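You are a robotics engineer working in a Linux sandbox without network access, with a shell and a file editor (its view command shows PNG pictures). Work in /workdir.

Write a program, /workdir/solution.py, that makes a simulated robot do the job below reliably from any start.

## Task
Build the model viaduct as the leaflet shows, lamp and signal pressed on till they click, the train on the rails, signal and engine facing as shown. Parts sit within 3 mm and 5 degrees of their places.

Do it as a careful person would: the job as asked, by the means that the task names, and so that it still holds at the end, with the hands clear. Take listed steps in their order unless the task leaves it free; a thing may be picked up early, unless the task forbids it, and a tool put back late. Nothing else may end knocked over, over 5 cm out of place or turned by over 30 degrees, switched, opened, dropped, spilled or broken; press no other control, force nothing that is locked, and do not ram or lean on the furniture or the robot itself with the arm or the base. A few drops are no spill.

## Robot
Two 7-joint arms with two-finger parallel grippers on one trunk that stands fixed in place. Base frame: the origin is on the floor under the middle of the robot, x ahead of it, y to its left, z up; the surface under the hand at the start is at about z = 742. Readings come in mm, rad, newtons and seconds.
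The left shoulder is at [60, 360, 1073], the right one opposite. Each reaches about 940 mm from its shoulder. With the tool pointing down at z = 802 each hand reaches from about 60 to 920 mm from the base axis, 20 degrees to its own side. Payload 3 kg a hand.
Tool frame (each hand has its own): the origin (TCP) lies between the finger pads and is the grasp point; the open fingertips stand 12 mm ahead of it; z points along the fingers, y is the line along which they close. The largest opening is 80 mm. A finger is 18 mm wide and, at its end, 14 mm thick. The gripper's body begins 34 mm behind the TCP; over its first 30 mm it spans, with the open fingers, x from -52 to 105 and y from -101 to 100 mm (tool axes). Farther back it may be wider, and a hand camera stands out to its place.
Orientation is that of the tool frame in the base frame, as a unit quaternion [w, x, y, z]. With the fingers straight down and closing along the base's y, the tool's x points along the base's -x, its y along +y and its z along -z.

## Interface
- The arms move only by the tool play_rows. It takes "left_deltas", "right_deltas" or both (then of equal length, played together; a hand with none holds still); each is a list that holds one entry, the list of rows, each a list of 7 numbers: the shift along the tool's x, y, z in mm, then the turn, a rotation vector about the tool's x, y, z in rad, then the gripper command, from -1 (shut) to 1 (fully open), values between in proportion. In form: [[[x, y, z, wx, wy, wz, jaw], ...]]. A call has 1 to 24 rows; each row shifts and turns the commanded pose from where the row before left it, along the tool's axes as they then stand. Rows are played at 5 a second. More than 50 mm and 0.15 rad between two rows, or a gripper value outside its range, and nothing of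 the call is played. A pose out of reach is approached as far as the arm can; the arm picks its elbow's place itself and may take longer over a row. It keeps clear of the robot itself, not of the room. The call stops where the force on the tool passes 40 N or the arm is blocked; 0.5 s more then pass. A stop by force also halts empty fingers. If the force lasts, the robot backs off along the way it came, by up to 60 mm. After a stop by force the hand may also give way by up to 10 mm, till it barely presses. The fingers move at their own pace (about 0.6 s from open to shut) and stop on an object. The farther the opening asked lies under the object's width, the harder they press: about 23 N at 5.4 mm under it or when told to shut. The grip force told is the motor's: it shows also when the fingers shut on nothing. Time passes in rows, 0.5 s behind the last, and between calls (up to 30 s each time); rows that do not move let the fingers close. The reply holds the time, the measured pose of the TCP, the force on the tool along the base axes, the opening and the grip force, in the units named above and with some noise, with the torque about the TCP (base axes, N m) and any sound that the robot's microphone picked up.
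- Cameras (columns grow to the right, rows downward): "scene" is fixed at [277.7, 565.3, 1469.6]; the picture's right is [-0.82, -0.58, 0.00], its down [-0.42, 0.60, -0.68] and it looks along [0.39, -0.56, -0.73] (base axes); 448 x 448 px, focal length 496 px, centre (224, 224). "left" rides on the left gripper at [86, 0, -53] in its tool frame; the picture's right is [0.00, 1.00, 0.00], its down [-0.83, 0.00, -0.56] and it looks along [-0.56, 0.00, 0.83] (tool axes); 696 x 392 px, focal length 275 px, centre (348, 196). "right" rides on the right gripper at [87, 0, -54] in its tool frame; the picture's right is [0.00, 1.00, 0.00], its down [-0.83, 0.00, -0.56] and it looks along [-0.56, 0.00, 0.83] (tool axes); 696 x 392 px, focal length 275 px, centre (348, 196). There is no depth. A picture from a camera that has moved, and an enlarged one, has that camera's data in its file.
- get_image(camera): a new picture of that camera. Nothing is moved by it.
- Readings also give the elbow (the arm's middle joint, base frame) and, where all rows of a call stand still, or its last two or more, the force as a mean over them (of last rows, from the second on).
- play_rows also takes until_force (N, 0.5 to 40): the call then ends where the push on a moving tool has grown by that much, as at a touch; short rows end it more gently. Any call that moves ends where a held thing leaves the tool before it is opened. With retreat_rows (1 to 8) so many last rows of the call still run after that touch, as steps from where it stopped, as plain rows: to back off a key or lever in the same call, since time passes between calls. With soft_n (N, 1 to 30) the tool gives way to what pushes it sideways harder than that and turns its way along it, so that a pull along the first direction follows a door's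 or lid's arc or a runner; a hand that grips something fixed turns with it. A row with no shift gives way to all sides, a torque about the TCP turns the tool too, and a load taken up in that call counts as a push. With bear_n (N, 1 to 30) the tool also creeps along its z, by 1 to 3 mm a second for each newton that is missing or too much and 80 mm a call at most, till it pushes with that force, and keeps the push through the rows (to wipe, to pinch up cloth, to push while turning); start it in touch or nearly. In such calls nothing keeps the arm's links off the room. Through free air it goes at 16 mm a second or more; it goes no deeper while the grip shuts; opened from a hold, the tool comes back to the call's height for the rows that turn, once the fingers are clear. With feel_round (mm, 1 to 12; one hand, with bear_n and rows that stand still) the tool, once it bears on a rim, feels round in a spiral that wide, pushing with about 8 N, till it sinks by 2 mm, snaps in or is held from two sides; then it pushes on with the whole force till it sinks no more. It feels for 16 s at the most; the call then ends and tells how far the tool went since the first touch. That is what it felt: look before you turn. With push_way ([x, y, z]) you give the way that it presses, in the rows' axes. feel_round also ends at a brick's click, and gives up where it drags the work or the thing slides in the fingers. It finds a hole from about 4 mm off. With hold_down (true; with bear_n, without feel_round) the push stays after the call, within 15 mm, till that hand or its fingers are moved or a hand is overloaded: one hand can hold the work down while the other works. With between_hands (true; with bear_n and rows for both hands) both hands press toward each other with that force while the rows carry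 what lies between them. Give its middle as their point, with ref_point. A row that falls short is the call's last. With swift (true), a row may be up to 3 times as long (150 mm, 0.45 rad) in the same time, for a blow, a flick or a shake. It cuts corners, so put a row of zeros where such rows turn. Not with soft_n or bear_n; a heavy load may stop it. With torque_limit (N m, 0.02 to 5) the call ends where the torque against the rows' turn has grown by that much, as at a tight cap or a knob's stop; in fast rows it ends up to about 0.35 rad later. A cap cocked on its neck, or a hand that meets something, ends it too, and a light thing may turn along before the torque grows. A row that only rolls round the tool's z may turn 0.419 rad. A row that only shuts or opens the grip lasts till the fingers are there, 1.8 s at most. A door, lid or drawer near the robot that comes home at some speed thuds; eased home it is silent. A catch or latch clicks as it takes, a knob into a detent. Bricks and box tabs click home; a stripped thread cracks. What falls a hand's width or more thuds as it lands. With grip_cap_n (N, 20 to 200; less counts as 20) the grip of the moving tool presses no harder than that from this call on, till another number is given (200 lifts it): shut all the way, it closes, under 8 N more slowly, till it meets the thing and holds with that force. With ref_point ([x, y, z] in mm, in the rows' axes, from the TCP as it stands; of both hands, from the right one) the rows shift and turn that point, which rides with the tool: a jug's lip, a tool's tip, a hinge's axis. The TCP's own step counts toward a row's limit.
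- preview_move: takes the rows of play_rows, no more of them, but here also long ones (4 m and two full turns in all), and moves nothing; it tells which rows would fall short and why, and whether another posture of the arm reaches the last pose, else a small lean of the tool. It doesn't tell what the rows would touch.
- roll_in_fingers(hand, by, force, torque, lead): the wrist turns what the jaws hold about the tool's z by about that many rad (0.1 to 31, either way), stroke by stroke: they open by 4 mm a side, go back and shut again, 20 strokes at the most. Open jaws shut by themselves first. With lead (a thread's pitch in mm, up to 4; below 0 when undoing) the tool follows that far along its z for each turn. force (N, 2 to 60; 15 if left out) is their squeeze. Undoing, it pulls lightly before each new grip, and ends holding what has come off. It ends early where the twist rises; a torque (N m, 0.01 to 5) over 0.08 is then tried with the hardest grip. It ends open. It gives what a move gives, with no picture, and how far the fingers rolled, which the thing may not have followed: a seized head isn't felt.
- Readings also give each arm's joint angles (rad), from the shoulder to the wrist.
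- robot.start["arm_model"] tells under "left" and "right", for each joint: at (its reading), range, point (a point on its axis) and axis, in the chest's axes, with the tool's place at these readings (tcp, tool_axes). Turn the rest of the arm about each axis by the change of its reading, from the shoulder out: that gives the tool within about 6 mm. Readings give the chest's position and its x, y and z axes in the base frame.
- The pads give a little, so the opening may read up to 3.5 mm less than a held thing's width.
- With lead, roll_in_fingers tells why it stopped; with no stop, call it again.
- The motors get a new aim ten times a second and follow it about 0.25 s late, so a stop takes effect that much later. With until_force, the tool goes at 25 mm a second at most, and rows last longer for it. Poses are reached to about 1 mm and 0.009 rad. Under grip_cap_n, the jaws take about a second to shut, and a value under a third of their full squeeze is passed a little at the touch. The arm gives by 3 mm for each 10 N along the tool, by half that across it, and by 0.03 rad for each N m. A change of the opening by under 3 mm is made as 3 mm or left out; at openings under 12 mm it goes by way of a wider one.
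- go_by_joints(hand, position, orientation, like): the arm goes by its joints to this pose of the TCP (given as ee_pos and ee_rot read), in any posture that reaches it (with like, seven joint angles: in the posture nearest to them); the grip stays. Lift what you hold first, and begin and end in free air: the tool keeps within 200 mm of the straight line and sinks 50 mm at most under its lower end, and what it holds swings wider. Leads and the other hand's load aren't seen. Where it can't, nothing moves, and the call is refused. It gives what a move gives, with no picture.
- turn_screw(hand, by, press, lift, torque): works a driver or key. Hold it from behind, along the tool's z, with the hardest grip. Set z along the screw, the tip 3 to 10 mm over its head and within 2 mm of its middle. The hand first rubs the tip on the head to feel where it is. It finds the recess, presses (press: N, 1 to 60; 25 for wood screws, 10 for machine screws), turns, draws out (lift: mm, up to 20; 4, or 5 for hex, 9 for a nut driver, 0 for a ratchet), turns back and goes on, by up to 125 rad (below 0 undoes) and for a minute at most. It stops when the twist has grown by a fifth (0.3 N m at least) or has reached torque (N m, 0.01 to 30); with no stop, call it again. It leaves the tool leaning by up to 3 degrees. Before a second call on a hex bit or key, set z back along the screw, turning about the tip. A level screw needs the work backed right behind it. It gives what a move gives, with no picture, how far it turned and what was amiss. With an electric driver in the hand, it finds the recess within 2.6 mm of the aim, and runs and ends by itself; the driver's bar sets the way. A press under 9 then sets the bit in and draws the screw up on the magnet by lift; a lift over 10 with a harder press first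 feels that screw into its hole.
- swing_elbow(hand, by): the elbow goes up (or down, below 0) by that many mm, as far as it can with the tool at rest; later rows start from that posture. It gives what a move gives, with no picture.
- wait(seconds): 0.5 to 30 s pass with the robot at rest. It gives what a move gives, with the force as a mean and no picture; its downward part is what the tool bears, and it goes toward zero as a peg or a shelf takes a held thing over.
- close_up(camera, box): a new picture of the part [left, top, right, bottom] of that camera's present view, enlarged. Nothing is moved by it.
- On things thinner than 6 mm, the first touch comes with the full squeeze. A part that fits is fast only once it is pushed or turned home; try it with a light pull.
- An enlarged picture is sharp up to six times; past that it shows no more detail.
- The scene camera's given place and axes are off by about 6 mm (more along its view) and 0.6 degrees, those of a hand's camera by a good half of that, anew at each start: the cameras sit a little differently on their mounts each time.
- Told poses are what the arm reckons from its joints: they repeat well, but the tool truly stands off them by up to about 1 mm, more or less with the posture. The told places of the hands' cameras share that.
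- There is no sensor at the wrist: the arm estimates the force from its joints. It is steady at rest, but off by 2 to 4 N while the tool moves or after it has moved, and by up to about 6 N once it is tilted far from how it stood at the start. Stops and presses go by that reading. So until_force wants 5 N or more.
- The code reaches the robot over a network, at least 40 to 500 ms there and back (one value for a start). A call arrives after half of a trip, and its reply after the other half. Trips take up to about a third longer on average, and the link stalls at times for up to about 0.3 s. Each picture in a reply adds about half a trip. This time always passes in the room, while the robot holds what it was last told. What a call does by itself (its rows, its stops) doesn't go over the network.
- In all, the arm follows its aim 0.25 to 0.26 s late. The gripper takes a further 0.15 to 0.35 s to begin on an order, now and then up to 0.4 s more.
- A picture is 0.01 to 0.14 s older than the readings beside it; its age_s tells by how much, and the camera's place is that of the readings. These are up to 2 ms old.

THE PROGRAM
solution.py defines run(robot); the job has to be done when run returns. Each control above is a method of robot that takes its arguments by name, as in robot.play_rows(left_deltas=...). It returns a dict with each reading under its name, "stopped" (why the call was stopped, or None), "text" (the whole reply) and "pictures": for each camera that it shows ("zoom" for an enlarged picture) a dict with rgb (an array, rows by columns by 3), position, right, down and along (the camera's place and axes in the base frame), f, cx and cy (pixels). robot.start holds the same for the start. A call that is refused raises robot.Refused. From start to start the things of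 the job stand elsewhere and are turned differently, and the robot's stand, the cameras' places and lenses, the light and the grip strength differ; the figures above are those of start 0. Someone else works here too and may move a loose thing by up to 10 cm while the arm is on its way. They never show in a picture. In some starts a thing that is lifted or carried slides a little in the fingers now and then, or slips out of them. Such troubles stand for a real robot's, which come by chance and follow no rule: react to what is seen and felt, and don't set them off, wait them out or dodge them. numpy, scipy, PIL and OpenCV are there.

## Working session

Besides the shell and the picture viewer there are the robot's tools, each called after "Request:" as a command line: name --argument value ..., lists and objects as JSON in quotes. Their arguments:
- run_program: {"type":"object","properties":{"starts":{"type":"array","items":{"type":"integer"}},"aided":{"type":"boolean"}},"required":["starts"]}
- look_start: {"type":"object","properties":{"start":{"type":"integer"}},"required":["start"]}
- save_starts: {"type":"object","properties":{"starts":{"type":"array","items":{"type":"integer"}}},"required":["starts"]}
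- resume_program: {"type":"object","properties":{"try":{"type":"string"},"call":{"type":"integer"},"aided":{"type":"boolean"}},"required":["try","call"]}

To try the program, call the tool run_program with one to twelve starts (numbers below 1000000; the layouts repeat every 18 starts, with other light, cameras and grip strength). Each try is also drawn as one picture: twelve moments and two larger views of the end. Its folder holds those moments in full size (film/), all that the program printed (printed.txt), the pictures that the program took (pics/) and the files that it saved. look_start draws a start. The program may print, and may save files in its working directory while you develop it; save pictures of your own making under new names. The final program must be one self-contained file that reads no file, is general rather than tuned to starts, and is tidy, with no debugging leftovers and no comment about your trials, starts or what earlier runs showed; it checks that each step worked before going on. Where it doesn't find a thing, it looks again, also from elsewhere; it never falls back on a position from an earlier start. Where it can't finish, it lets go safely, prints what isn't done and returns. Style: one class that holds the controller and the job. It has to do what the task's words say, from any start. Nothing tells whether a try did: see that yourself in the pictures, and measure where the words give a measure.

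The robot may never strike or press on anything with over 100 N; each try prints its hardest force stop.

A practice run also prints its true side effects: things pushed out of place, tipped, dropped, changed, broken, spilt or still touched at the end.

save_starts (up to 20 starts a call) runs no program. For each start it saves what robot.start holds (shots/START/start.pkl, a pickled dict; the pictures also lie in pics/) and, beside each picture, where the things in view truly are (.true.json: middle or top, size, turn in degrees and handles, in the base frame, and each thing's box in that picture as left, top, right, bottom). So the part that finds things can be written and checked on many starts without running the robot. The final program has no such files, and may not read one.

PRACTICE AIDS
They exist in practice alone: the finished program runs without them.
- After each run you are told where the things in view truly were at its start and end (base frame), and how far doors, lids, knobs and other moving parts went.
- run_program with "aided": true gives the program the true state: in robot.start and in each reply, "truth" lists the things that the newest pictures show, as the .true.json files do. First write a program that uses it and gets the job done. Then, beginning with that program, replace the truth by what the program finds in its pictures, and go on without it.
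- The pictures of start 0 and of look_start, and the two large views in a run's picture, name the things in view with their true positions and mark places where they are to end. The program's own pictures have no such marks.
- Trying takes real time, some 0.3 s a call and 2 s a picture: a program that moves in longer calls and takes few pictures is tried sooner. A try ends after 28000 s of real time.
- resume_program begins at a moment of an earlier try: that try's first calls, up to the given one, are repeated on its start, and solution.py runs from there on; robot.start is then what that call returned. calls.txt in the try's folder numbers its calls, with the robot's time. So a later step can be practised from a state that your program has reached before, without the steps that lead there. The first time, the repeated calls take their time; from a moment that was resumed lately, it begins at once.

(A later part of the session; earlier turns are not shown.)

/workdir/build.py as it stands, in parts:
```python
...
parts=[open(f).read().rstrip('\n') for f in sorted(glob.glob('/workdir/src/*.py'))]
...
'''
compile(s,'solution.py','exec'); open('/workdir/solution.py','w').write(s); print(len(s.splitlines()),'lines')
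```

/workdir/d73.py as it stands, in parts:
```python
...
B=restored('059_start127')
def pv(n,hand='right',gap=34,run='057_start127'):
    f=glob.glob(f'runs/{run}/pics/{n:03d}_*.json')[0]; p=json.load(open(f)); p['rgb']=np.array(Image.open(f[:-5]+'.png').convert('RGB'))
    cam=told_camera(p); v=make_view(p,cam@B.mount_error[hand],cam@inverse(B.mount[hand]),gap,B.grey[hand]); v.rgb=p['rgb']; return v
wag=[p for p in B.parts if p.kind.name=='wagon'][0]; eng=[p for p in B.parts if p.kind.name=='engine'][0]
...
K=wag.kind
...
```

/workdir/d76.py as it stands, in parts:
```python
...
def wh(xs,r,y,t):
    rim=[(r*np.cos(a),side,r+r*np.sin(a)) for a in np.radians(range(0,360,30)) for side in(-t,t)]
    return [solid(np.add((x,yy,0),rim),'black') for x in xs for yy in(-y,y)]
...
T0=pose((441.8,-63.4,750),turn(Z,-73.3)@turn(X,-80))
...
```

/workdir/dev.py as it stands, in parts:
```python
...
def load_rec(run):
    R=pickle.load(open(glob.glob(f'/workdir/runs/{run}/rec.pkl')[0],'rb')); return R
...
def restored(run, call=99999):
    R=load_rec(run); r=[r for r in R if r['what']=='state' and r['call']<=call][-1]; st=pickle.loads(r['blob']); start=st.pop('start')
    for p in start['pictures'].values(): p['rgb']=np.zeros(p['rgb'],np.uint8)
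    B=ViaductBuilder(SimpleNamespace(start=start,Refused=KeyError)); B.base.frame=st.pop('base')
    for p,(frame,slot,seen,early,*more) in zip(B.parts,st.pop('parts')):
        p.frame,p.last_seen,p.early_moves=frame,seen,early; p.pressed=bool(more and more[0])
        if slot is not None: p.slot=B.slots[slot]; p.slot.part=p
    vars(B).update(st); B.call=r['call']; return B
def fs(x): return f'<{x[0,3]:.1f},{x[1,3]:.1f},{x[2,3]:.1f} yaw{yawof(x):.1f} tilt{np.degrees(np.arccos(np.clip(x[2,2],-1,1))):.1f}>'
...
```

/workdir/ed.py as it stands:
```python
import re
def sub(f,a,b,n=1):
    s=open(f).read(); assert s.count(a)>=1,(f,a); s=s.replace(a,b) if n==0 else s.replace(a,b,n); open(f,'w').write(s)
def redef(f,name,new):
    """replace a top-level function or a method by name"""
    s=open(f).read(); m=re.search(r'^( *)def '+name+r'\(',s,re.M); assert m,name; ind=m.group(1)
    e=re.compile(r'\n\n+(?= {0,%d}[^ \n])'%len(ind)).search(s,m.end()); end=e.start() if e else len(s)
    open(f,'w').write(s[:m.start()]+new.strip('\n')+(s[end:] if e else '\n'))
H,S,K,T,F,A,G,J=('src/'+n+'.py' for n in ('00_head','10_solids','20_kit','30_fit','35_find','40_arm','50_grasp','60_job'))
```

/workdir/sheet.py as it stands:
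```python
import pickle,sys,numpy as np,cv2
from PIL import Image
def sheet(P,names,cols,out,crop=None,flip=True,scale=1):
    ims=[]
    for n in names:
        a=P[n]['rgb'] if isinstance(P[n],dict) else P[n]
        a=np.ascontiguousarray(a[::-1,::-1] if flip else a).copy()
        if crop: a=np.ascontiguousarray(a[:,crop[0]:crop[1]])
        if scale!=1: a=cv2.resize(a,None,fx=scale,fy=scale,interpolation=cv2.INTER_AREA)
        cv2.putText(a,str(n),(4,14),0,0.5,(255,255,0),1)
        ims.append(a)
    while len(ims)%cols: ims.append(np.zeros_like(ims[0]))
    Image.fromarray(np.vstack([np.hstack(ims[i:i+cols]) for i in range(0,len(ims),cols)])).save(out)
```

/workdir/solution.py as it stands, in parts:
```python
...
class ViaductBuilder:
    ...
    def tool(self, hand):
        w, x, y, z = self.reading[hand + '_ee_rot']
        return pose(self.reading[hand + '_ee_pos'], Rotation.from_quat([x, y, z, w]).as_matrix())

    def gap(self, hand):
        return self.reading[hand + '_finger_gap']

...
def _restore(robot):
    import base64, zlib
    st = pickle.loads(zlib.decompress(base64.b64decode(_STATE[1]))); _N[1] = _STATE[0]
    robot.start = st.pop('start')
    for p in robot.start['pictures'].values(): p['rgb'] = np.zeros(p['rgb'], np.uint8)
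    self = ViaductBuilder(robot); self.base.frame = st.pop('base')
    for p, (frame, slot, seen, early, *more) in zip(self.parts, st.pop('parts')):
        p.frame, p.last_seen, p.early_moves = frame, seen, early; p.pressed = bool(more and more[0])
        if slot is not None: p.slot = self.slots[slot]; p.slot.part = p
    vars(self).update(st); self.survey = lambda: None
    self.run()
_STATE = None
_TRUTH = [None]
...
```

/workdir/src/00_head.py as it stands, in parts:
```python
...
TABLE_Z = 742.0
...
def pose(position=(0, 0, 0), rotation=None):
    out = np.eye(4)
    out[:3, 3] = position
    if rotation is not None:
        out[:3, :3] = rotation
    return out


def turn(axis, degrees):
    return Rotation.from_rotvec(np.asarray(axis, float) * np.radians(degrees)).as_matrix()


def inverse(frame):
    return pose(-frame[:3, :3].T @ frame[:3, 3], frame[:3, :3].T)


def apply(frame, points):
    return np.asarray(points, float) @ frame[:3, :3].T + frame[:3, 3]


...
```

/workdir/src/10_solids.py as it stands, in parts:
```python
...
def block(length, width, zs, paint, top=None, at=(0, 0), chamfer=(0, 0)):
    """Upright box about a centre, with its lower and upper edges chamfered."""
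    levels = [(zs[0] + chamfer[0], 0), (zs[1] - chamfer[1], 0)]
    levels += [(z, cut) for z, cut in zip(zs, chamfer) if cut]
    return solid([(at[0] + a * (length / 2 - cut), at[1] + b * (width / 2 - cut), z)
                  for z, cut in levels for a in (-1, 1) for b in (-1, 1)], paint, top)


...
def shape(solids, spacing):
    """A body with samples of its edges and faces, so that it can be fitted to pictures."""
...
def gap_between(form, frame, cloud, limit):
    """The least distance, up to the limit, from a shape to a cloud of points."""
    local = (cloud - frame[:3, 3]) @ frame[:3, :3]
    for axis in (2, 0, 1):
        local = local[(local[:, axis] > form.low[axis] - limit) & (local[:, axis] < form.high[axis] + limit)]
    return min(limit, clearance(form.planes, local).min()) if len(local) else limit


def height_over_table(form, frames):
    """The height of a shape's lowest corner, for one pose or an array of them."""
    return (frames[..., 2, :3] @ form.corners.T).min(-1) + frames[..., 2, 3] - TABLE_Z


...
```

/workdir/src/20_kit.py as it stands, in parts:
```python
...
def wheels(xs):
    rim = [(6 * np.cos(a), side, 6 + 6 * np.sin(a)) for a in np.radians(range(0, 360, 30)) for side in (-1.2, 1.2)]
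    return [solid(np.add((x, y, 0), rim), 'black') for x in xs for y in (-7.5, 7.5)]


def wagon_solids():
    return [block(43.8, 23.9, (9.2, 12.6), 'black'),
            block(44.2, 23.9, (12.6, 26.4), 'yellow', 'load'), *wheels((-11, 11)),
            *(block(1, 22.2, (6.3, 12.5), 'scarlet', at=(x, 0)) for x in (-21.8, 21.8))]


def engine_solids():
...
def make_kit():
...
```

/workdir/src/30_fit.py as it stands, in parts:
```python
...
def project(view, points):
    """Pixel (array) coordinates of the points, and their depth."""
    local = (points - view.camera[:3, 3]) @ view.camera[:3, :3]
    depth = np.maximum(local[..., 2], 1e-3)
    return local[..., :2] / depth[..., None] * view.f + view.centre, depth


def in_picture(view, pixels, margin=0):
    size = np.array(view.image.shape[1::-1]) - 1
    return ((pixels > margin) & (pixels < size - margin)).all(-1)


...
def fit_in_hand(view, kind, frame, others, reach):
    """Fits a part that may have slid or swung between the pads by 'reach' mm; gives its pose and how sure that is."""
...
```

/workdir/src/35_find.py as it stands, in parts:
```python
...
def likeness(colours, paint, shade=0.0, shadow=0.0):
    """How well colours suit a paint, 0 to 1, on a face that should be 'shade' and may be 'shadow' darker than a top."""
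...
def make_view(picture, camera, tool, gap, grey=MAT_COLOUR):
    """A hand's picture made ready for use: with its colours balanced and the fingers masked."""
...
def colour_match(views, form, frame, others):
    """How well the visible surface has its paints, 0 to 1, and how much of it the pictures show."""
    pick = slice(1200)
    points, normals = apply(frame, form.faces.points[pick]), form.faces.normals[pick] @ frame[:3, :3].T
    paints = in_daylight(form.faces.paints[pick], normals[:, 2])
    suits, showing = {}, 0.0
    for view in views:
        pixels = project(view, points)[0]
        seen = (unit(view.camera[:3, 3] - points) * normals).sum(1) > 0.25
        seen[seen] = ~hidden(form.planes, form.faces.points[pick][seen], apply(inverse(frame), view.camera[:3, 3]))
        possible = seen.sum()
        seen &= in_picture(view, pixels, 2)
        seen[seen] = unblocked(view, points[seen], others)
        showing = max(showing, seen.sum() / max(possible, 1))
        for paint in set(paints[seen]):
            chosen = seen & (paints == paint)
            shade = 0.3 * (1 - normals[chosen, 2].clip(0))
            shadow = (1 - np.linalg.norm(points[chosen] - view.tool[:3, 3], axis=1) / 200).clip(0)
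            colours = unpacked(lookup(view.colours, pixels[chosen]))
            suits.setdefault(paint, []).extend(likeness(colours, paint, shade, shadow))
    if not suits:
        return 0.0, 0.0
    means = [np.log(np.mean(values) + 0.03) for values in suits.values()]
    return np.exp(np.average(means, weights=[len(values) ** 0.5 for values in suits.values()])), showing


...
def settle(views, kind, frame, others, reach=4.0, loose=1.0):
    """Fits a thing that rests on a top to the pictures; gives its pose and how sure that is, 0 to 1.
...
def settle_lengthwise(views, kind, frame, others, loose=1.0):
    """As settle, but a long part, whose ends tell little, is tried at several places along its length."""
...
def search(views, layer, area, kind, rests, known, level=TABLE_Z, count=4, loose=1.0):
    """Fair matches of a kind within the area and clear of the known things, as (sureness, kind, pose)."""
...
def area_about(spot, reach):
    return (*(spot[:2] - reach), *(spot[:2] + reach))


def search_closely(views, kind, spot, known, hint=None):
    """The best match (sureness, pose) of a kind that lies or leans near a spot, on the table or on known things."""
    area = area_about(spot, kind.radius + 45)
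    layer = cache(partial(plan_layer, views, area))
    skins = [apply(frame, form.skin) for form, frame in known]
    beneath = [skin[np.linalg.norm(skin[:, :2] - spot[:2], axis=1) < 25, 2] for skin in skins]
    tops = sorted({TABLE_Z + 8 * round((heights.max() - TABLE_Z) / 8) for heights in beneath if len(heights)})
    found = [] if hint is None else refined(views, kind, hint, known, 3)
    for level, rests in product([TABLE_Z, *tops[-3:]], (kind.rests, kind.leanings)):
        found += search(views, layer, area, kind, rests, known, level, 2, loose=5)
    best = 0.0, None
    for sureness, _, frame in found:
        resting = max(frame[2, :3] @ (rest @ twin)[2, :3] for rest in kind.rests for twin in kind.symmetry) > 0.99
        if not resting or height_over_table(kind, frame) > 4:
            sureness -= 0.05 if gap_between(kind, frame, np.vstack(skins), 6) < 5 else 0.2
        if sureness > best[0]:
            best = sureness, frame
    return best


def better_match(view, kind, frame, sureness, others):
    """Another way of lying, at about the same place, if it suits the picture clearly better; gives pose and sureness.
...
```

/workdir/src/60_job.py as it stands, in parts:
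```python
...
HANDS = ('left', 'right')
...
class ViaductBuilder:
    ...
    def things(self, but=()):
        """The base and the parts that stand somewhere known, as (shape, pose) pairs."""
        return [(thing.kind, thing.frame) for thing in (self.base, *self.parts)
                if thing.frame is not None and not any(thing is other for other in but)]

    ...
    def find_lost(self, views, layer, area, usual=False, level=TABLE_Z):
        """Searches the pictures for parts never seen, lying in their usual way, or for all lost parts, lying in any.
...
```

View /workdir/v/fit.png

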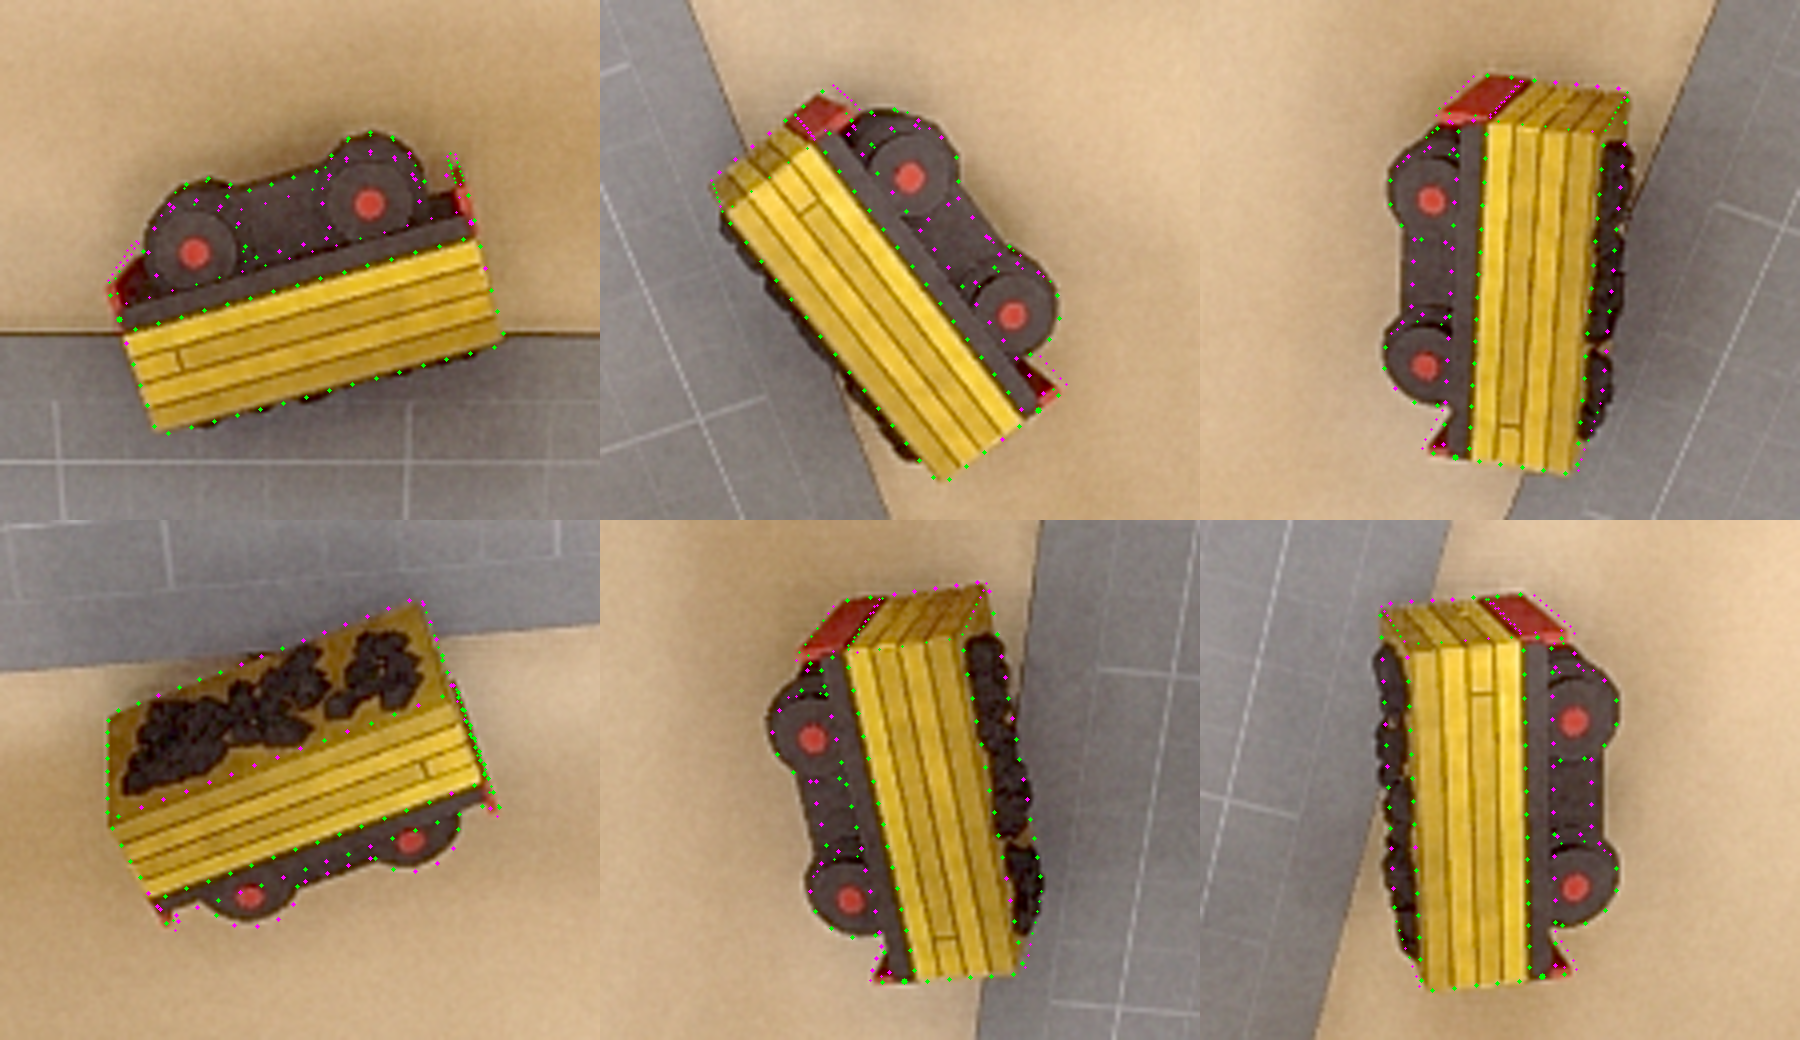

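```bash
cd /workdir && cat > d78.py <<'E'
from d76 import *
import random
def mk2(L,z0,r,zb,zc,zr,bx,bw,zt,cl,y):
    S=[block(cl,23.9,(zb,zc),'black'),block(44.2,23.9,(zc,zt),'yellow','load'),*wh((-11,11),r,y,1.2),*(block(1,bw,(zr,zc-.1),'scarlet',at=(x,0)) for x in(-bx,bx))]
    if L: S.append(block(L,12.6,(z0,zb),'black'))
    k=shape(S,3); k.name='wagon'; return k
if not os.path.exists('v/wagset.pkl'):
    U=[]
    for d in [d for b in ('049','051','056','059') for d in sorted(glob.glob(f'runs/{b}_*'))]:
        run=d.split('/')[-1]; R=load_rec(run); Bd=restored(run); views={r['n']:r for r in R if r['what']=='view'}
        for r in R:
            if r.get('name')=='wagon' and 'frame' in r and r['what'] in('loose','load'):
                q=views[r['n']]; U.append((run,r['what'],r['sure'],r['frame'],{k:q[k] for k in('jpg','f','cx','cy','camera','tool','gap')},Bd.grey[q['hand']]))
    pickle.dump(U,open('v/wagset.pkl','wb'))
U=pickle.load(open('v/wagset.pkl','rb'))
def uv(u): q=u[4]; return make_view(dict(rgb=cv2.imdecode(q['jpg'],1),f=q['f'],cx=q['cx'],cy=q['cy']),q['camera'],q['tool'],q['gap'],u[5])
LO=[(uv(u),u[3]) for u in U if u[1]=='loose']; LD=[(uv(u),u[3]) for u in U if u[1]=='load'][::4]
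def total(P):
    Kd=mk2(**P); a=[]
    for V in sets:
        T,s=settle(V,Kd,T0,[],3,5); T,s=settle(V,Kd,T,[],2,5); a.append(s)
    lo=[settle([v],Kd,T,[],loose=3) for v,T in LO]; ld=[fit_in_hand(v,Kd,T,[],2.5) for v,T in LD]
    dz=lambda F,S:np.mean([apply(inverse(T)@f[0],np.array([0,0,20.]))-(0,0,20) for f,(v,T) in zip(F,S)],0)
    return np.array([np.mean(a),np.mean([f[1] for f in lo]),np.mean([f[1] for f in ld])]),dz(lo,LO),dz(ld,LD)
if __name__=='__main__':
    print(len(LO),len(LD),[round(T[2,2],1) for v,T in LO])
    print('old',*total(dict(L=0,z0=3,r=6,zb=9.2,zc=12.6,zr=6.3,bx=21.8,bw=22.2,zt=26.4,cl=43.8,y=7.5)))
    P=dict(L=24,z0=4,r=6,zb=10.8,zc=13.6,zr=7.8,bx=21.8,bw=22.2,zt=26.4,cl=43.8,y=7.5); best=total(P); print('engine-like',*best)
    for rnd in range(2):
        for key,st in dict(zc=.5,zb=.5,zr=.5,r=.4,z0=1,bx=.3,L=4).items():
            for sg in(1,-1):
                moved=False
                while True:
                    Q={**P,key:round(P[key]+sg*st,2)}; t=total(Q)
                    if t[0]@(1,1,.5)>best[0]@(1,1,.5)+.003: P,best,moved=Q,t,True
                    else: break
                if moved: break
        print(P,*best,flush=True)
E
time python d78.py
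```

```text
28 17 [1.0, 1.0, 1.0, 1.0, 1.0, 1.0, 1.0, 1.0, 1.0, 1.0, 1.0, 1.0, 1.0, 1.0, 1.0, 1.0, 1.0, 1.0, 1.0, 1.0, -0.1, 0.0, 1.0, 1.0, 1.0, 1.0, 1.0, 1.0]
old [0.38 0.83 0.68] [-0.01  0.04 -0.07] [-0.14  0.01 -0.01]
engine-like [0.41 0.79 0.65] [-0.08 -0.11  0.11] [ 0.16 -0.07  0.03]
{'L': 20, 'z0': 4, 'r': 6.8, 'zb': 10.3, 'zc': 13.6, 'zr': 7.3, 'bx': 21.8, 'bw': 22.2, 'zt': 26.4, 'cl': 43.8, 'y': 7.5} [0.44 0.86 0.72] [-0.09 -0.07  0.17] [0.11 0.02 0.29]
{'L': 20, 'z0': 5, 'r': 6.4, 'zb': 10.3, 'zc': 14.1, 'zr': 7.3, 'bx': 21.8, 'bw': 22.2, 'zt': 26.4, 'cl': 43.8, 'y': 7.5} [0.45 0.87 0.78] [-0.15 -0.09  0.13] [ 0.2  -0.04  0.11]
real	1m0.883s
user	1m42.902s
sys	0m1.078s
```

```bash
cd /workdir && cp -r src src_057 && cat > e92.py <<'E'
from ed import *
redef(K,'wagon_solids','''
def wagon_solids():
    return [block(43.8, 23.9, (10.3, 14), 'black'), block(22, 12.6, (4, 10.3), 'black'), *wheels((-11, 11)),
            block(44.2, 23.9, (14, 26.4), 'yellow', 'load'),
            *(block(1, 22.2, (7.3, 13.9), 'scarlet', at=(x, 0)) for x in (-21.8, 21.8))]
''')
sub(F,'''            suits.setdefault(paint, []).extend(likeness(colours, paint, shade, shadow))
''','''            suit = likeness(colours, paint, shade, shadow)
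            if paint == 'load' and frame[2, 2] > 0.7:  # the wagon's yellow has to show between the lumps of coal
                suit *= min(1.0, 6 * likeness(colours, 'yellow', shade, shadow).mean()) ** 2
            suits.setdefault(paint, []).extend(suit)
''')
sub(F,'''        resting = max(frame[2, :3] @ (rest @ twin)[2, :3] for rest in kind.rests for twin in kind.symmetry) > 0.99
        if not resting or height_over_table(kind, frame) > 4:
''','''        flatness = max(frame[2, :3] @ (rest @ twin)[2, :3] for rest in kind.rests for twin in kind.symmetry)
        if flatness < (0.97 if kind.radius < 40 else 0.99) or height_over_table(kind, frame) > 4:
''')
E
python e92.py; diff -r src_057 src; python d73.py; grep -n "'wagon'" src/*.py | cut -c1-190; python - <<'E'
import os; os.chdir('/workdir')
from dev import *
for n,k in make_kit().items(): print(n,round(k.radius),len(k.rests),end='; ')
print([r[2,:3] for r in make_kit()['wagon'].rests])
E
```

```text
diff -r src_057/20_kit.py src/20_kit.py
84,86c84,86
<     return [block(43.8, 23.9, (9.2, 12.6), 'black'),
<             block(44.2, 23.9, (12.6, 26.4), 'yellow', 'load'), *wheels((-11, 11)),
<             *(block(1, 22.2, (6.3, 12.5), 'scarlet', at=(x, 0)) for x in (-21.8, 21.8))]
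---
>     return [block(43.8, 23.9, (10.3, 14), 'black'), block(22, 12.6, (4, 10.3), 'black'), *wheels((-11, 11)),
>             block(44.2, 23.9, (14, 26.4), 'yellow', 'load'),
>             *(block(1, 22.2, (7.3, 13.9), 'scarlet', at=(x, 0)) for x in (-21.8, 21.8))]
diff -r src_057/35_find.py src/35_find.py
233c233,236
<             suits.setdefault(paint, []).extend(likeness(colours, paint, shade, shadow))
---
>             suit = likeness(colours, paint, shade, shadow)
>             if paint == 'load' and frame[2, 2] > 0.7:  # the wagon's yellow has to show between the lumps of coal
>                 suit *= min(1.0, 6 * likeness(colours, 'yellow', shade, shadow).mean()) ** 2
>             suits.setdefault(paint, []).extend(suit)
382,383c385,386
<         resting = max(frame[2, :3] @ (rest @ twin)[2, :3] for rest in kind.rests for twin in kind.symmetry) > 0.99
<         if not resting or height_over_table(kind, frame) > 4:
---
>         flatness = max(frame[2, :3] @ (rest @ twin)[2, :3] for rest in kind.rests for twin in kind.symmetry)
>         if flatness < (0.97 if kind.radius < 40 else 0.99) or height_over_table(kind, frame) > 4:
{'left': array([4.77, 0.07, 0.02], dtype=float32), 'right': array([4.75, 0.06, 0.02], dtype=float32)} <621.6,-82.6,742.4 yaw-86.6 tilt0.6>
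(566, 568, 570, 574) spot [461.88 -58.29 755.11] sure 0.48 <442.1,-63.3,750.0 yaw106.7 tilt77.7>
[[0.71 0.74 0.69 0.68]
 [0.9  0.84 0.87 0.82]
 [1.   1.   1.   1.  ]]
(822, 825, 828, 830) spot [456.05 -58.21 755.09] sure 0.30 <453.5,-59.7,738.7 yaw106.8 tilt1.3>
[[0.55 0.62 0.59 0.59]
 [0.5  0.55 0.82 0.8 ]
 [1.   1.   1.   1.  ]]
(578, 580, 582, 585) spot [604.11 -83.98 876.89] sure 0.16 <619.9,-79.4,887.0 yaw-86.6 tilt175.1>
[[0.49 0.63 0.57 0.55]
 [0.2  0.38 0.37 0.36]
 [0.89 1.   1.   1.  ]]
  seated 0.0
(605, 607, 609, 612) spot [616.02 -46.18 875.82] sure 0.14 <620.0,-64.1,896.1 yaw-88.4 tilt161.0>
[[0.46 0.74 0.45 0.61]
 [0.16 0.34 0.16 0.19]
 [1.   1.   1.   1.  ]]
  seated 0.0
(728, 731, 733, 735) spot [610.5  -18.43 886.6 ] sure 0.21 <554.5,-68.3,769.3 yaw-90.0 tilt174.7>
[[0.58 0.96 0.38 0.45]
 [0.54 0.25 0.2  0.37]
 [0.94 0.01 0.49 0.9 ]]
  seated 0.0
(750, 752, 754, 756) spot [616.14 -20.04 875.5 ] sure 0.11 <634.6,-27.8,875.8 yaw-86.0 tilt48.6>
[[0.54 0.68 0.47 0.46]
 [0.26 0.27 0.21 0.23]
 [1.   1.   1.   1.  ]]
  seated 0.0
src/20_kit.py:153:             make_kind('signal', signal_solids(), spacing=2.5), make_kind('wagon', wagon_solids(), 2, 3),
src/20_kit.py:165:         ('wagon', (-36, 0, 119.6), 0), ('engine', (36, 0, 119.6), 0)]
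src/20_kit.py:168:TRAIN = ('wagon', 'engine')
src/50_grasp.py:16:    'wagon': [(Y, (0, 0, 19), 23.9, 6, 0), (X, (0, 0, 18), 44.4, 6, 0)],
src/60_job.py:9:INSPECTIONS = [number for number, step in enumerate(STEPS) if step[0] in ('deck', 'wagon')] + [len(STEPS)]
base 148 6; abutment 54 6; pier 39 4; hut 24 4; arch 44 4; deck 125 4; track 101 3; parapet 86 3; lamp 27 2; signal 31 5; wagon 29 4; engine 36 6; [array([0., 0., 1.]), array([-1.  ,  0.  , -0.02]), array([-0., -1.,  0.]), array([-0.,  0., -1.])]
```

View /workdir/v/fit.png

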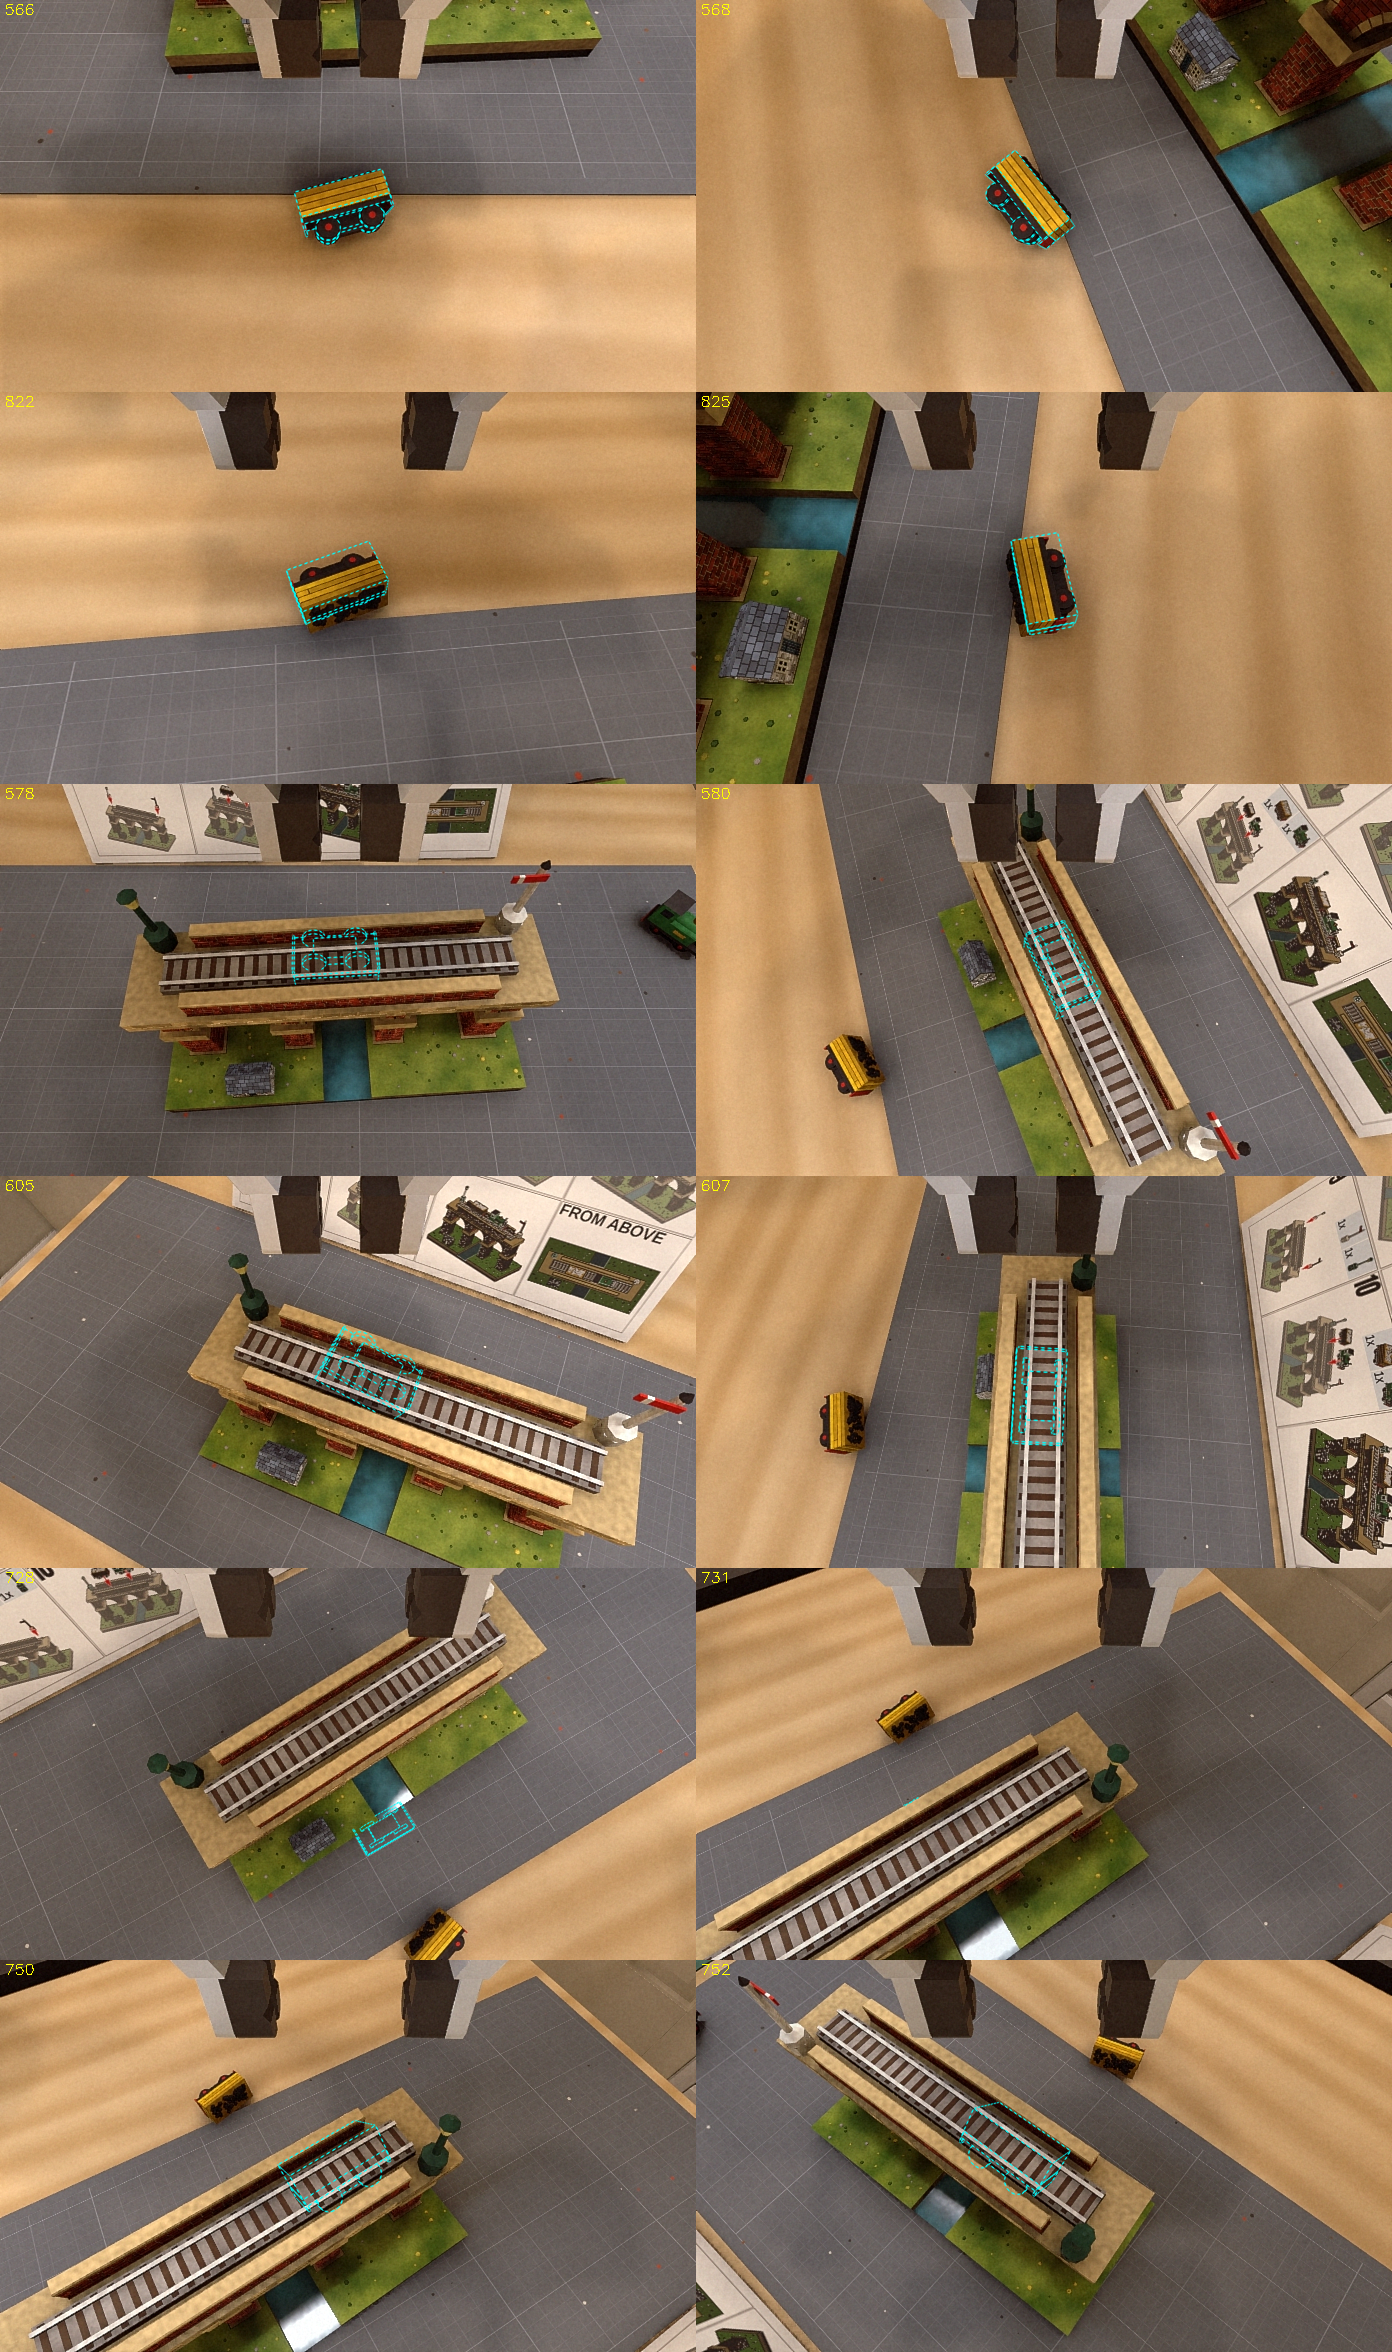

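```bash
cd /workdir && cat > d79.py <<'E'
from d73 import *
for ns in ((566,568,570,574),(822,825,828,830)):
  for off in ((0,0,0),(3,-1,0),(-5,4,0)):
    V=[pv(n) for n in ns]; spot=np.array([456,-58,755.])+off; area=area_about(spot,K.radius+45); layer=cache(partial(plan_layer,V,area)); found=[]
    for rests in (K.rests,K.leanings): found+=search(V,layer,area,K,rests,B.things(),TABLE_Z,2,loose=5)
    print(ns,off,[f'{s:.2f} {fs(T)} h{height_over_table(K,T):.1f}' for s,_,T in sorted(found,key=lambda f:-f[0])[:3]])
for f in sorted(glob.glob('runs/057_start127/pics/8[4-9]*.json'))[2:8]:
    n=int(f.split('/')[-1][:3]); 
    for hand in HANDS:
        v=pv(n,hand,60); T=pose((453.5,-59.7,738.7),turn(Z,106.8))
        if in_picture(v,project(v,apply(T,K.corners))[0]).all() and v.f>600:
            fr,s=settle_lengthwise([v],K,T,[],3); fr2,s2=better_match(v,K,fr,s,[]); print(n,hand,fs(fr),round(s,2),'->',fs(fr2),round(s2,2))
E
python d79.py
```

```text
(566, 568, 570, 574) (0, 0, 0) ['0.47 <442.1,-63.3,750.0 yaw106.7 tilt77.7> h-1.7', '0.41 <442.4,-63.1,749.9 yaw106.7 tilt76.6> h-1.4', '0.30 <465.7,-56.1,744.7 yaw-73.2 tilt41.7> h-3.1']
(566, 568, 570, 574) (3, -1, 0) ['0.46 <442.1,-63.3,750.0 yaw106.7 tilt77.7> h-1.6', '0.41 <442.4,-63.1,749.7 yaw106.6 tilt76.6> h-1.6', '0.31 <465.7,-56.1,744.7 yaw-73.3 tilt41.7> h-3.1']
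(566, 568, 570, 574) (-5, 4, 0) ['0.44 <442.2,-63.2,750.0 yaw106.8 tilt77.6> h-1.5', '0.41 <442.4,-63.1,749.8 yaw106.7 tilt76.6> h-1.4', '0.28 <468.9,-55.2,750.2 yaw-73.5 tilt64.6> h0.3']
(822, 825, 828, 830) (0, 0, 0) ['0.40 <442.4,-63.1,748.3 yaw107.4 tilt73.0> h-2.4', '0.29 <453.8,-59.7,738.5 yaw107.0 tilt1.6> h-3.9', '0.27 <447.9,-61.7,747.6 yaw106.9 tilt62.8> h-2.1']
(822, 825, 828, 830) (3, -1, 0) ['0.37 <442.5,-63.1,748.2 yaw107.7 tilt71.9> h-2.4', '0.30 <453.6,-59.7,738.7 yaw106.9 tilt1.5> h-3.7', '0.26 <447.8,-61.9,747.6 yaw106.9 tilt63.0> h-2.2']
(822, 825, 828, 830) (-5, 4, 0) ['0.43 <442.1,-63.2,748.5 yaw107.0 tilt75.0> h-2.6', '0.30 <453.7,-59.7,738.7 yaw106.9 tilt1.5> h-3.7', '0.28 <447.9,-61.7,747.6 yaw106.8 tilt62.8> h-2.1']
847 left <454.6,-59.2,738.7 yaw106.5 tilt0.8> 0.27 -> <454.6,-59.2,738.7 yaw106.5 tilt0.8> 0.27
847 right <453.2,-61.1,738.5 yaw106.4 tilt1.2> 0.26 -> <453.2,-61.1,738.5 yaw106.4 tilt1.2> 0.26
```

```bash
cd /workdir && cat > e93.py <<'E'
from ed import *
sub(F,'''        if flatness < (0.97 if kind.radius < 40 else 0.99) or height_over_table(kind, frame) > 4:
            sureness -= 0.05 if gap_between(kind, frame, np.vstack(skins), 6) < 5 else 0.2
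''','''        propped = 1.0 if height_over_table(kind, frame) > 4 else min(1.0, (1 - flatness) * kind.radius / 4)
        sureness -= propped * (0.05 if gap_between(kind, frame, np.vstack(skins), 6) < 5 else 0.2)
''')
E
python e93.py; python d73.py | grep sure; cat > d80.py <<'E'
from d73 import *
V=[pv(n) for n in (566,568,570,574)]; s,T=search_closely(V,K,np.array([456,-58,755.]),B.things())
v=pv(847,'right',60); fr,s=settle_lengthwise([v],K,T,[],3); fr2,s2=better_match(v,K,fr,s,[]); print(fs(fr),round(s,2),'->',fs(fr2),round(s2,2))
# wide search as after a slip
for ns in ((559,561,563),(814,817,819)):
    V=[pv(n) for n in ns]; area=area_about(np.array([520,-70.]),190); layer=cache(partial(plan_layer,V,area)); B.hints=[]; wag.frame=None; wag.last_seen=np.array([520,-70,760.]); eng.frame=pose((710,-389,742))
    for h in (0,10,121): B.find_lost(V,layer,area,level=TABLE_Z+h)
    print(ns,wag.frame is not None and fs(wag.frame),[f'{s:.2f} {fs(T)}' for s,k,T in sorted(B.hints,key=lambda h:-h[0])[:4]])
E
python d80.py; SRC=src_057 python d80.py
```

```text
(566, 568, 570, 574) spot [461.88 -58.29 755.11] sure 0.44 <442.1,-63.3,750.0 yaw106.7 tilt77.7>
(822, 825, 828, 830) spot [456.05 -58.21 755.09] sure 0.30 <453.5,-59.7,738.7 yaw106.8 tilt1.3>
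(578, 580, 582, 585) spot [604.11 -83.98 876.89] sure 0.16 <619.9,-79.4,887.0 yaw-86.6 tilt175.1>
(605, 607, 609, 612) spot [616.02 -46.18 875.82] sure 0.14 <620.0,-64.1,896.1 yaw-88.4 tilt161.0>
(728, 731, 733, 735) spot [610.5  -18.43 886.6 ] sure 0.21 <554.5,-68.3,769.3 yaw-90.0 tilt174.7>
(750, 752, 754, 756) spot [616.14 -20.04 875.5 ] sure 0.11 <634.6,-27.8,875.8 yaw-86.0 tilt48.6>
<439.3,-65.2,749.7 yaw105.9 tilt77.4> 0.58 -> <439.3,-65.2,749.7 yaw105.9 tilt77.4> 0.58
(559, 561, 563) False ['0.32 <441.4,-64.2,753.1 yaw-73.2 tilt89.2>', '0.28 <476.0,-53.9,753.8 yaw106.9 tilt89.3>', '0.24 <463.4,-58.4,741.8 yaw101.3 tilt0.2>', '0.24 <453.8,-60.7,741.8 yaw106.5 tilt0.1>']
(814, 817, 819) False ['0.31 <442.9,-62.9,753.7 yaw-73.6 tilt89.9>', '0.19 <450.3,-58.0,764.0 yaw-74.0 tilt90.0>', '0.17 <474.0,-54.2,753.9 yaw106.3 tilt90.4>', '0.17 <688.6,-21.0,778.3 yaw-88.5 tilt179.6>']
<440.0,-65.4,753.3 yaw-71.3 tilt92.5> 0.49 -> <440.0,-65.4,753.3 yaw-71.3 tilt92.5> 0.49
(559, 561, 563) False ['0.31 <474.9,-54.1,754.0 yaw106.6 tilt90.4>', '0.29 <442.6,-63.9,753.3 yaw-72.9 tilt90.1>', '0.24 <463.6,-58.3,741.8 yaw102.5 tilt0.1>', '0.21 <461.3,-59.5,752.0 yaw96.0 tilt0.5>']
(814, 817, 819) False ['0.36 <615.0,-18.5,863.5 yaw93.6 tilt0.7>', '0.35 <443.0,-62.9,753.9 yaw-73.7 tilt90.0>', '0.27 <617.4,-65.0,862.6 yaw93.3 tilt1.2>', '0.22 <604.0,14.1,863.0 yaw3.2 tilt0.2>']
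```

```bash
cd /workdir; diff -r src_057 src | grep -c '^[<>]'; python - <<'E'
import numpy as np
# base, abutments, piers, deck, wagon, engine (x,y)
D={122:[(718,-115),(717,-221),(719,-9),(718,-80),(717,-150),(717,-115),(717,-80),(716,-150)],
123:[(693,-65),(694,-171),(693,41),(694,-100),(693,-30),(693,-65),(693,-30),(693,-101)],
124:[(628,-70),(625,-175),(632,36),(627,-105),(630,-34),(629,-70),(630,-35),(629,-106)],
125:[(661,-132),(654,-238),(670,-26),(659,-167),(664,-97),(662,-131),(665,-97),(660,-167)],
126:[(643,-15),(644,-121),(644,90),(643,20),(644,-50),(644,-16),(645,20),(644,-51)],
127:[(620,-82),(627,-188),(614,24),(618,-48),(623,-117),(621,-82),(619,-45),(623,-118)],
1270:[(620,-82),(627,-188),(614,23),(619,-48),(623,-117),(622,-83),(620,-48),(624,-118)],
128:[(743,-65),(743,-171),(743,41),(743,-30),(743,-100),(742,-64),(742,-29),(743,-99)],
129:[(672,-27),(704,-129),(640,74),(682,-61),(662,6),(673,-28),(663,6),(684,-61)],
130:[(641,75),(636,181),(646,-31),(639,110),(643,40),(641,75),(643,38),(640,111)],
131:[(643,-15),(643,-121),(643,91),(643,-50),(643,20),(644,-14),(644,21),(644,-50)],
132:[(707,-87),(714,-192),(700,19),(705,-51),(709,-121),(706,-86),(704,-50),(708,-121)],
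133:[(736,39),(728,-66),(744,145),(733,4),(738,74),(735,39),(737,75),(732,3)]}
E=[]
for s,P in D.items():
    P=np.array(P,float); c=P[:5].mean(0); u=(P[1]-P[2]); u/=np.linalg.norm(u); R=np.array([u,[-u[1],u[0]]])
    e=np.r_[R@(P[5]-c),R@(P[6]-c)+(36,0),R@(P[7]-c)-(36,0)]; E.append(e); print(s,e.round(1))
E=np.array(E); print('mean',E.mean(0).round(2),'sd',E.std(0).round(2))
E
```

```text
17
122 [ 0.  -0.8  1.  -1.1 -1.  -1.5]
123 [-0.  -0.4  1.  -0.2 -0.  -0.6]
124 [0.4 0.6 1.4 0.5 0.4 1.8]
125 [-1.   0.3  0.8  0.8 -1.   1. ]
126 [ 0.8  0.4  0.8  1.4 -0.2  0.4]
127 [-0.2  0.6 -1.2  0.9 -0.1  0.4]
1270 [ 0.7  1.4  1.6  1.5 -0.3  1.2]
128 [-1. -1.  0. -1. -2.  0.]
129 [ 0.9  0.8  1.4  1.5 -0.3  1.3]
130 [ 0.   0.  -1.1 -0.3  0.  -0.7]
131 [-1.  1.  0.  1. -1.  1.]
132 [-0.5 -1.  -0.5 -0.6 -1.4 -1.3]
133 [ 0.3 -0.8  0.2 -1.5  0.4 -1.1]
mean [-0.05  0.09  0.42  0.21 -0.5   0.16] sd [0.64 0.77 0.9  1.01 0.69 1.05]
```

```bash
cd /workdir && grep -n "self.mishaps\[number\] > 11" -B6 -A4 src/60_job.py; python - <<'E'
import glob
d='/workdir/runs/057_start127'
calls=[l.split() for l in open(d+'/calls.txt')]; pc=[int(c[0]) for c in calls if c[3] in('close_up','get_image')]
ps=sorted((int(f.split('/')[-1].split('_')[0]),f.split('_')[-1]) for f in glob.glob(d+'/pics/*.png')); print(len(pc),len(ps),ps[:5])
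ps=ps[len(ps)-len(pc):]
print([(p[0],c) for p,c in zip(ps,pc) if 520<p[0]<565])
E
grep -n "state" runs/059_start127/log.txt | tail -6; grep -n "PLAN wagon" runs/059_start127/log.txt
```

```text
1151-                else:
1152-                    self.advance(self.slots[number])
1153-            except self.setbacks as mishap:
1154-                note('MISHAP', mishap) #D
1155-                self.mishaps[number] += 1
1156-                spot = min((self.tool(hand)[:3, 3] for hand in HANDS), key=lambda position: position[2])
1157:                if self.mishaps[number] > 11:
1158-                    raise
1159-        raise RuntimeError('the work gets no further')
1160-
1161-    def run(self):
247 250 [(0, 'left.png'), (0, 'right.png'), (0, 'scene.png'), (3, 'left.png'), (6, 'zoom.png')]
[(521, 472), (525, 475), (527, 477), (530, 480), (532, 482), (536, 486), (547, 497), (550, 499), (553, 502), (555, 504), (559, 508), (561, 510), (563, 512)]
667:[1031s c529] state 290
695:[1070s c551] state 290
716:[1088s c563] state 309
742:[1124s c583] state 309
766:[1163s c601] state 309
783:[1177s c611] state 309
717:[1088s c563] PLAN wagon right cost 0.28 w 23.90 lean 2 1 from <690.0,-317.1,742.9 yaw10.0 tilt1.8> to slot
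```

```bash
cd /workdir && python - <<'E'
from ed import *
sub(J,'''                if self.mishaps[number] > 11:
                    raise
''','''                if self.mishaps[number] > 11:
                    raise
                print(f'Trying again: {mishap}.')
''')
E
python reflow.py; python build.py resume 059_start127 563 && python - <<'E'
s=open('/workdir/solution.py').read()
s=s.replace("    robot.start = st.pop('start')\n","    now = robot.start; robot.start = st.pop('start')\n")
s=s.replace("vars(self).update(st); self.survey = lambda: None","""vars(self).update(st); self.survey = lambda: None
    self.reading = now; self.aim = {h: self.tool(h) for h in HANDS}; self.opening = {h: max(10.0, self.gap(h)) for h in HANDS}; self.parked = dict.fromkeys(HANDS, False)
    w = self.parts[-2]; w.frame = None; w.last_seen = np.array([500., -70, 900]); self.inspected = True""")
open('/workdir/solution.py','w').write(s)
E
```

```text
resume at call 563
2798 lines
```

Request:
resume_program --try "057_start127" --call 504

```text
start 127: the program ran to its end; ended at 1451 s after 129 calls; force stops 0; side effects: none; picture: runs/060_start127/film.png
truly, at the start (base frame, mm): scenic river base middle [620.0, -82.0, 750.0], turned -86.0 degrees; tall brick abutment middle [733.0, 180.0, 789.0], turned -156.0 degrees; brick pier middle [729.0, 275.0, 771.0], turned 61.0 degrees; long brick parapet middle [565.0, -341.0, 751.0], turned -89.0 degrees; tall brick abutment middle [659.0, 207.0, 789.0], turned -148.0 degrees; brick pier middle [624.0, 104.0, 771.0], turned 24.0 degrees; long brick parapet middle [629.0, -335.0, 751.0], turned -85.0 degrees; brick arch middle [473.0, 259.0, 761.0], turned -29.0 degrees; brick arch middle [488.0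, 166.0, 762.0], turned 42.0 degrees; brick arch middle [587.0, 210.0, 762.0], turned -86.0 degrees; viaduct deck middle [463.0, -63.0, 752.0], turned -68.0 degrees; railway track middle [514.0, -323.0, 748.0], turned -85.0 degrees; model steam engine middle [710.0, -389.0, 762.0], turned -139.0 degrees; model coal wagon middle [688.0, -317.0, 756.0], turned -170.0 degrees; model lineside hut middle [734.0, 35.0, 757.0], turned -25.0 degrees; model lamp post middle [781.0, -419.0, 748.0], turned -71.0 degrees
truly, at the end (base frame, mm): scenic river base middle [620.0, -82.0, 750.0], turned -86.0 degrees; tall brick abutment middle [627.0, -188.0, 799.0], turned -86.0 degrees; brick pier middle [618.0, -48.0, 781.0], turned -86.0 degrees; long brick parapet middle [600.0, -83.0, 860.0], turned 94.0 degrees; tall brick abutment middle [614.0, 24.0, 799.0], turned 93.0 degrees; brick pier middle [623.0, -117.0, 781.0], turned 93.0 degrees; long brick parapet middle [643.0, -81.0, 860.0], turned -86.0 degrees; brick arch middle [621.0, -82.0, 826.0], turned -87.0 degrees; brick arch middle [625.0, -152.0, 826.0], turned 94.0 degrees; brick arch middle [616.0, -12.0, 826.0], turned -86.0 degrees; viaduct deck middle [621.0, -82.0, 852.0], turned -86.0 degrees; railway track middle [621.0, -82.0, 858.0], turned -86.0 degrees; model steam engine middle [623.0, -117.0, 881.0], turned -86.0 degrees; model coal wagon middle [618.0, -47.0, 875.0], turned 93.0 degrees; model lineside hut middle [572.0, -16.0, 767.0], turned -87.0 degrees; model lamp post middle [636.0, 22.0, 881.0], turned 92.0 degrees
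```

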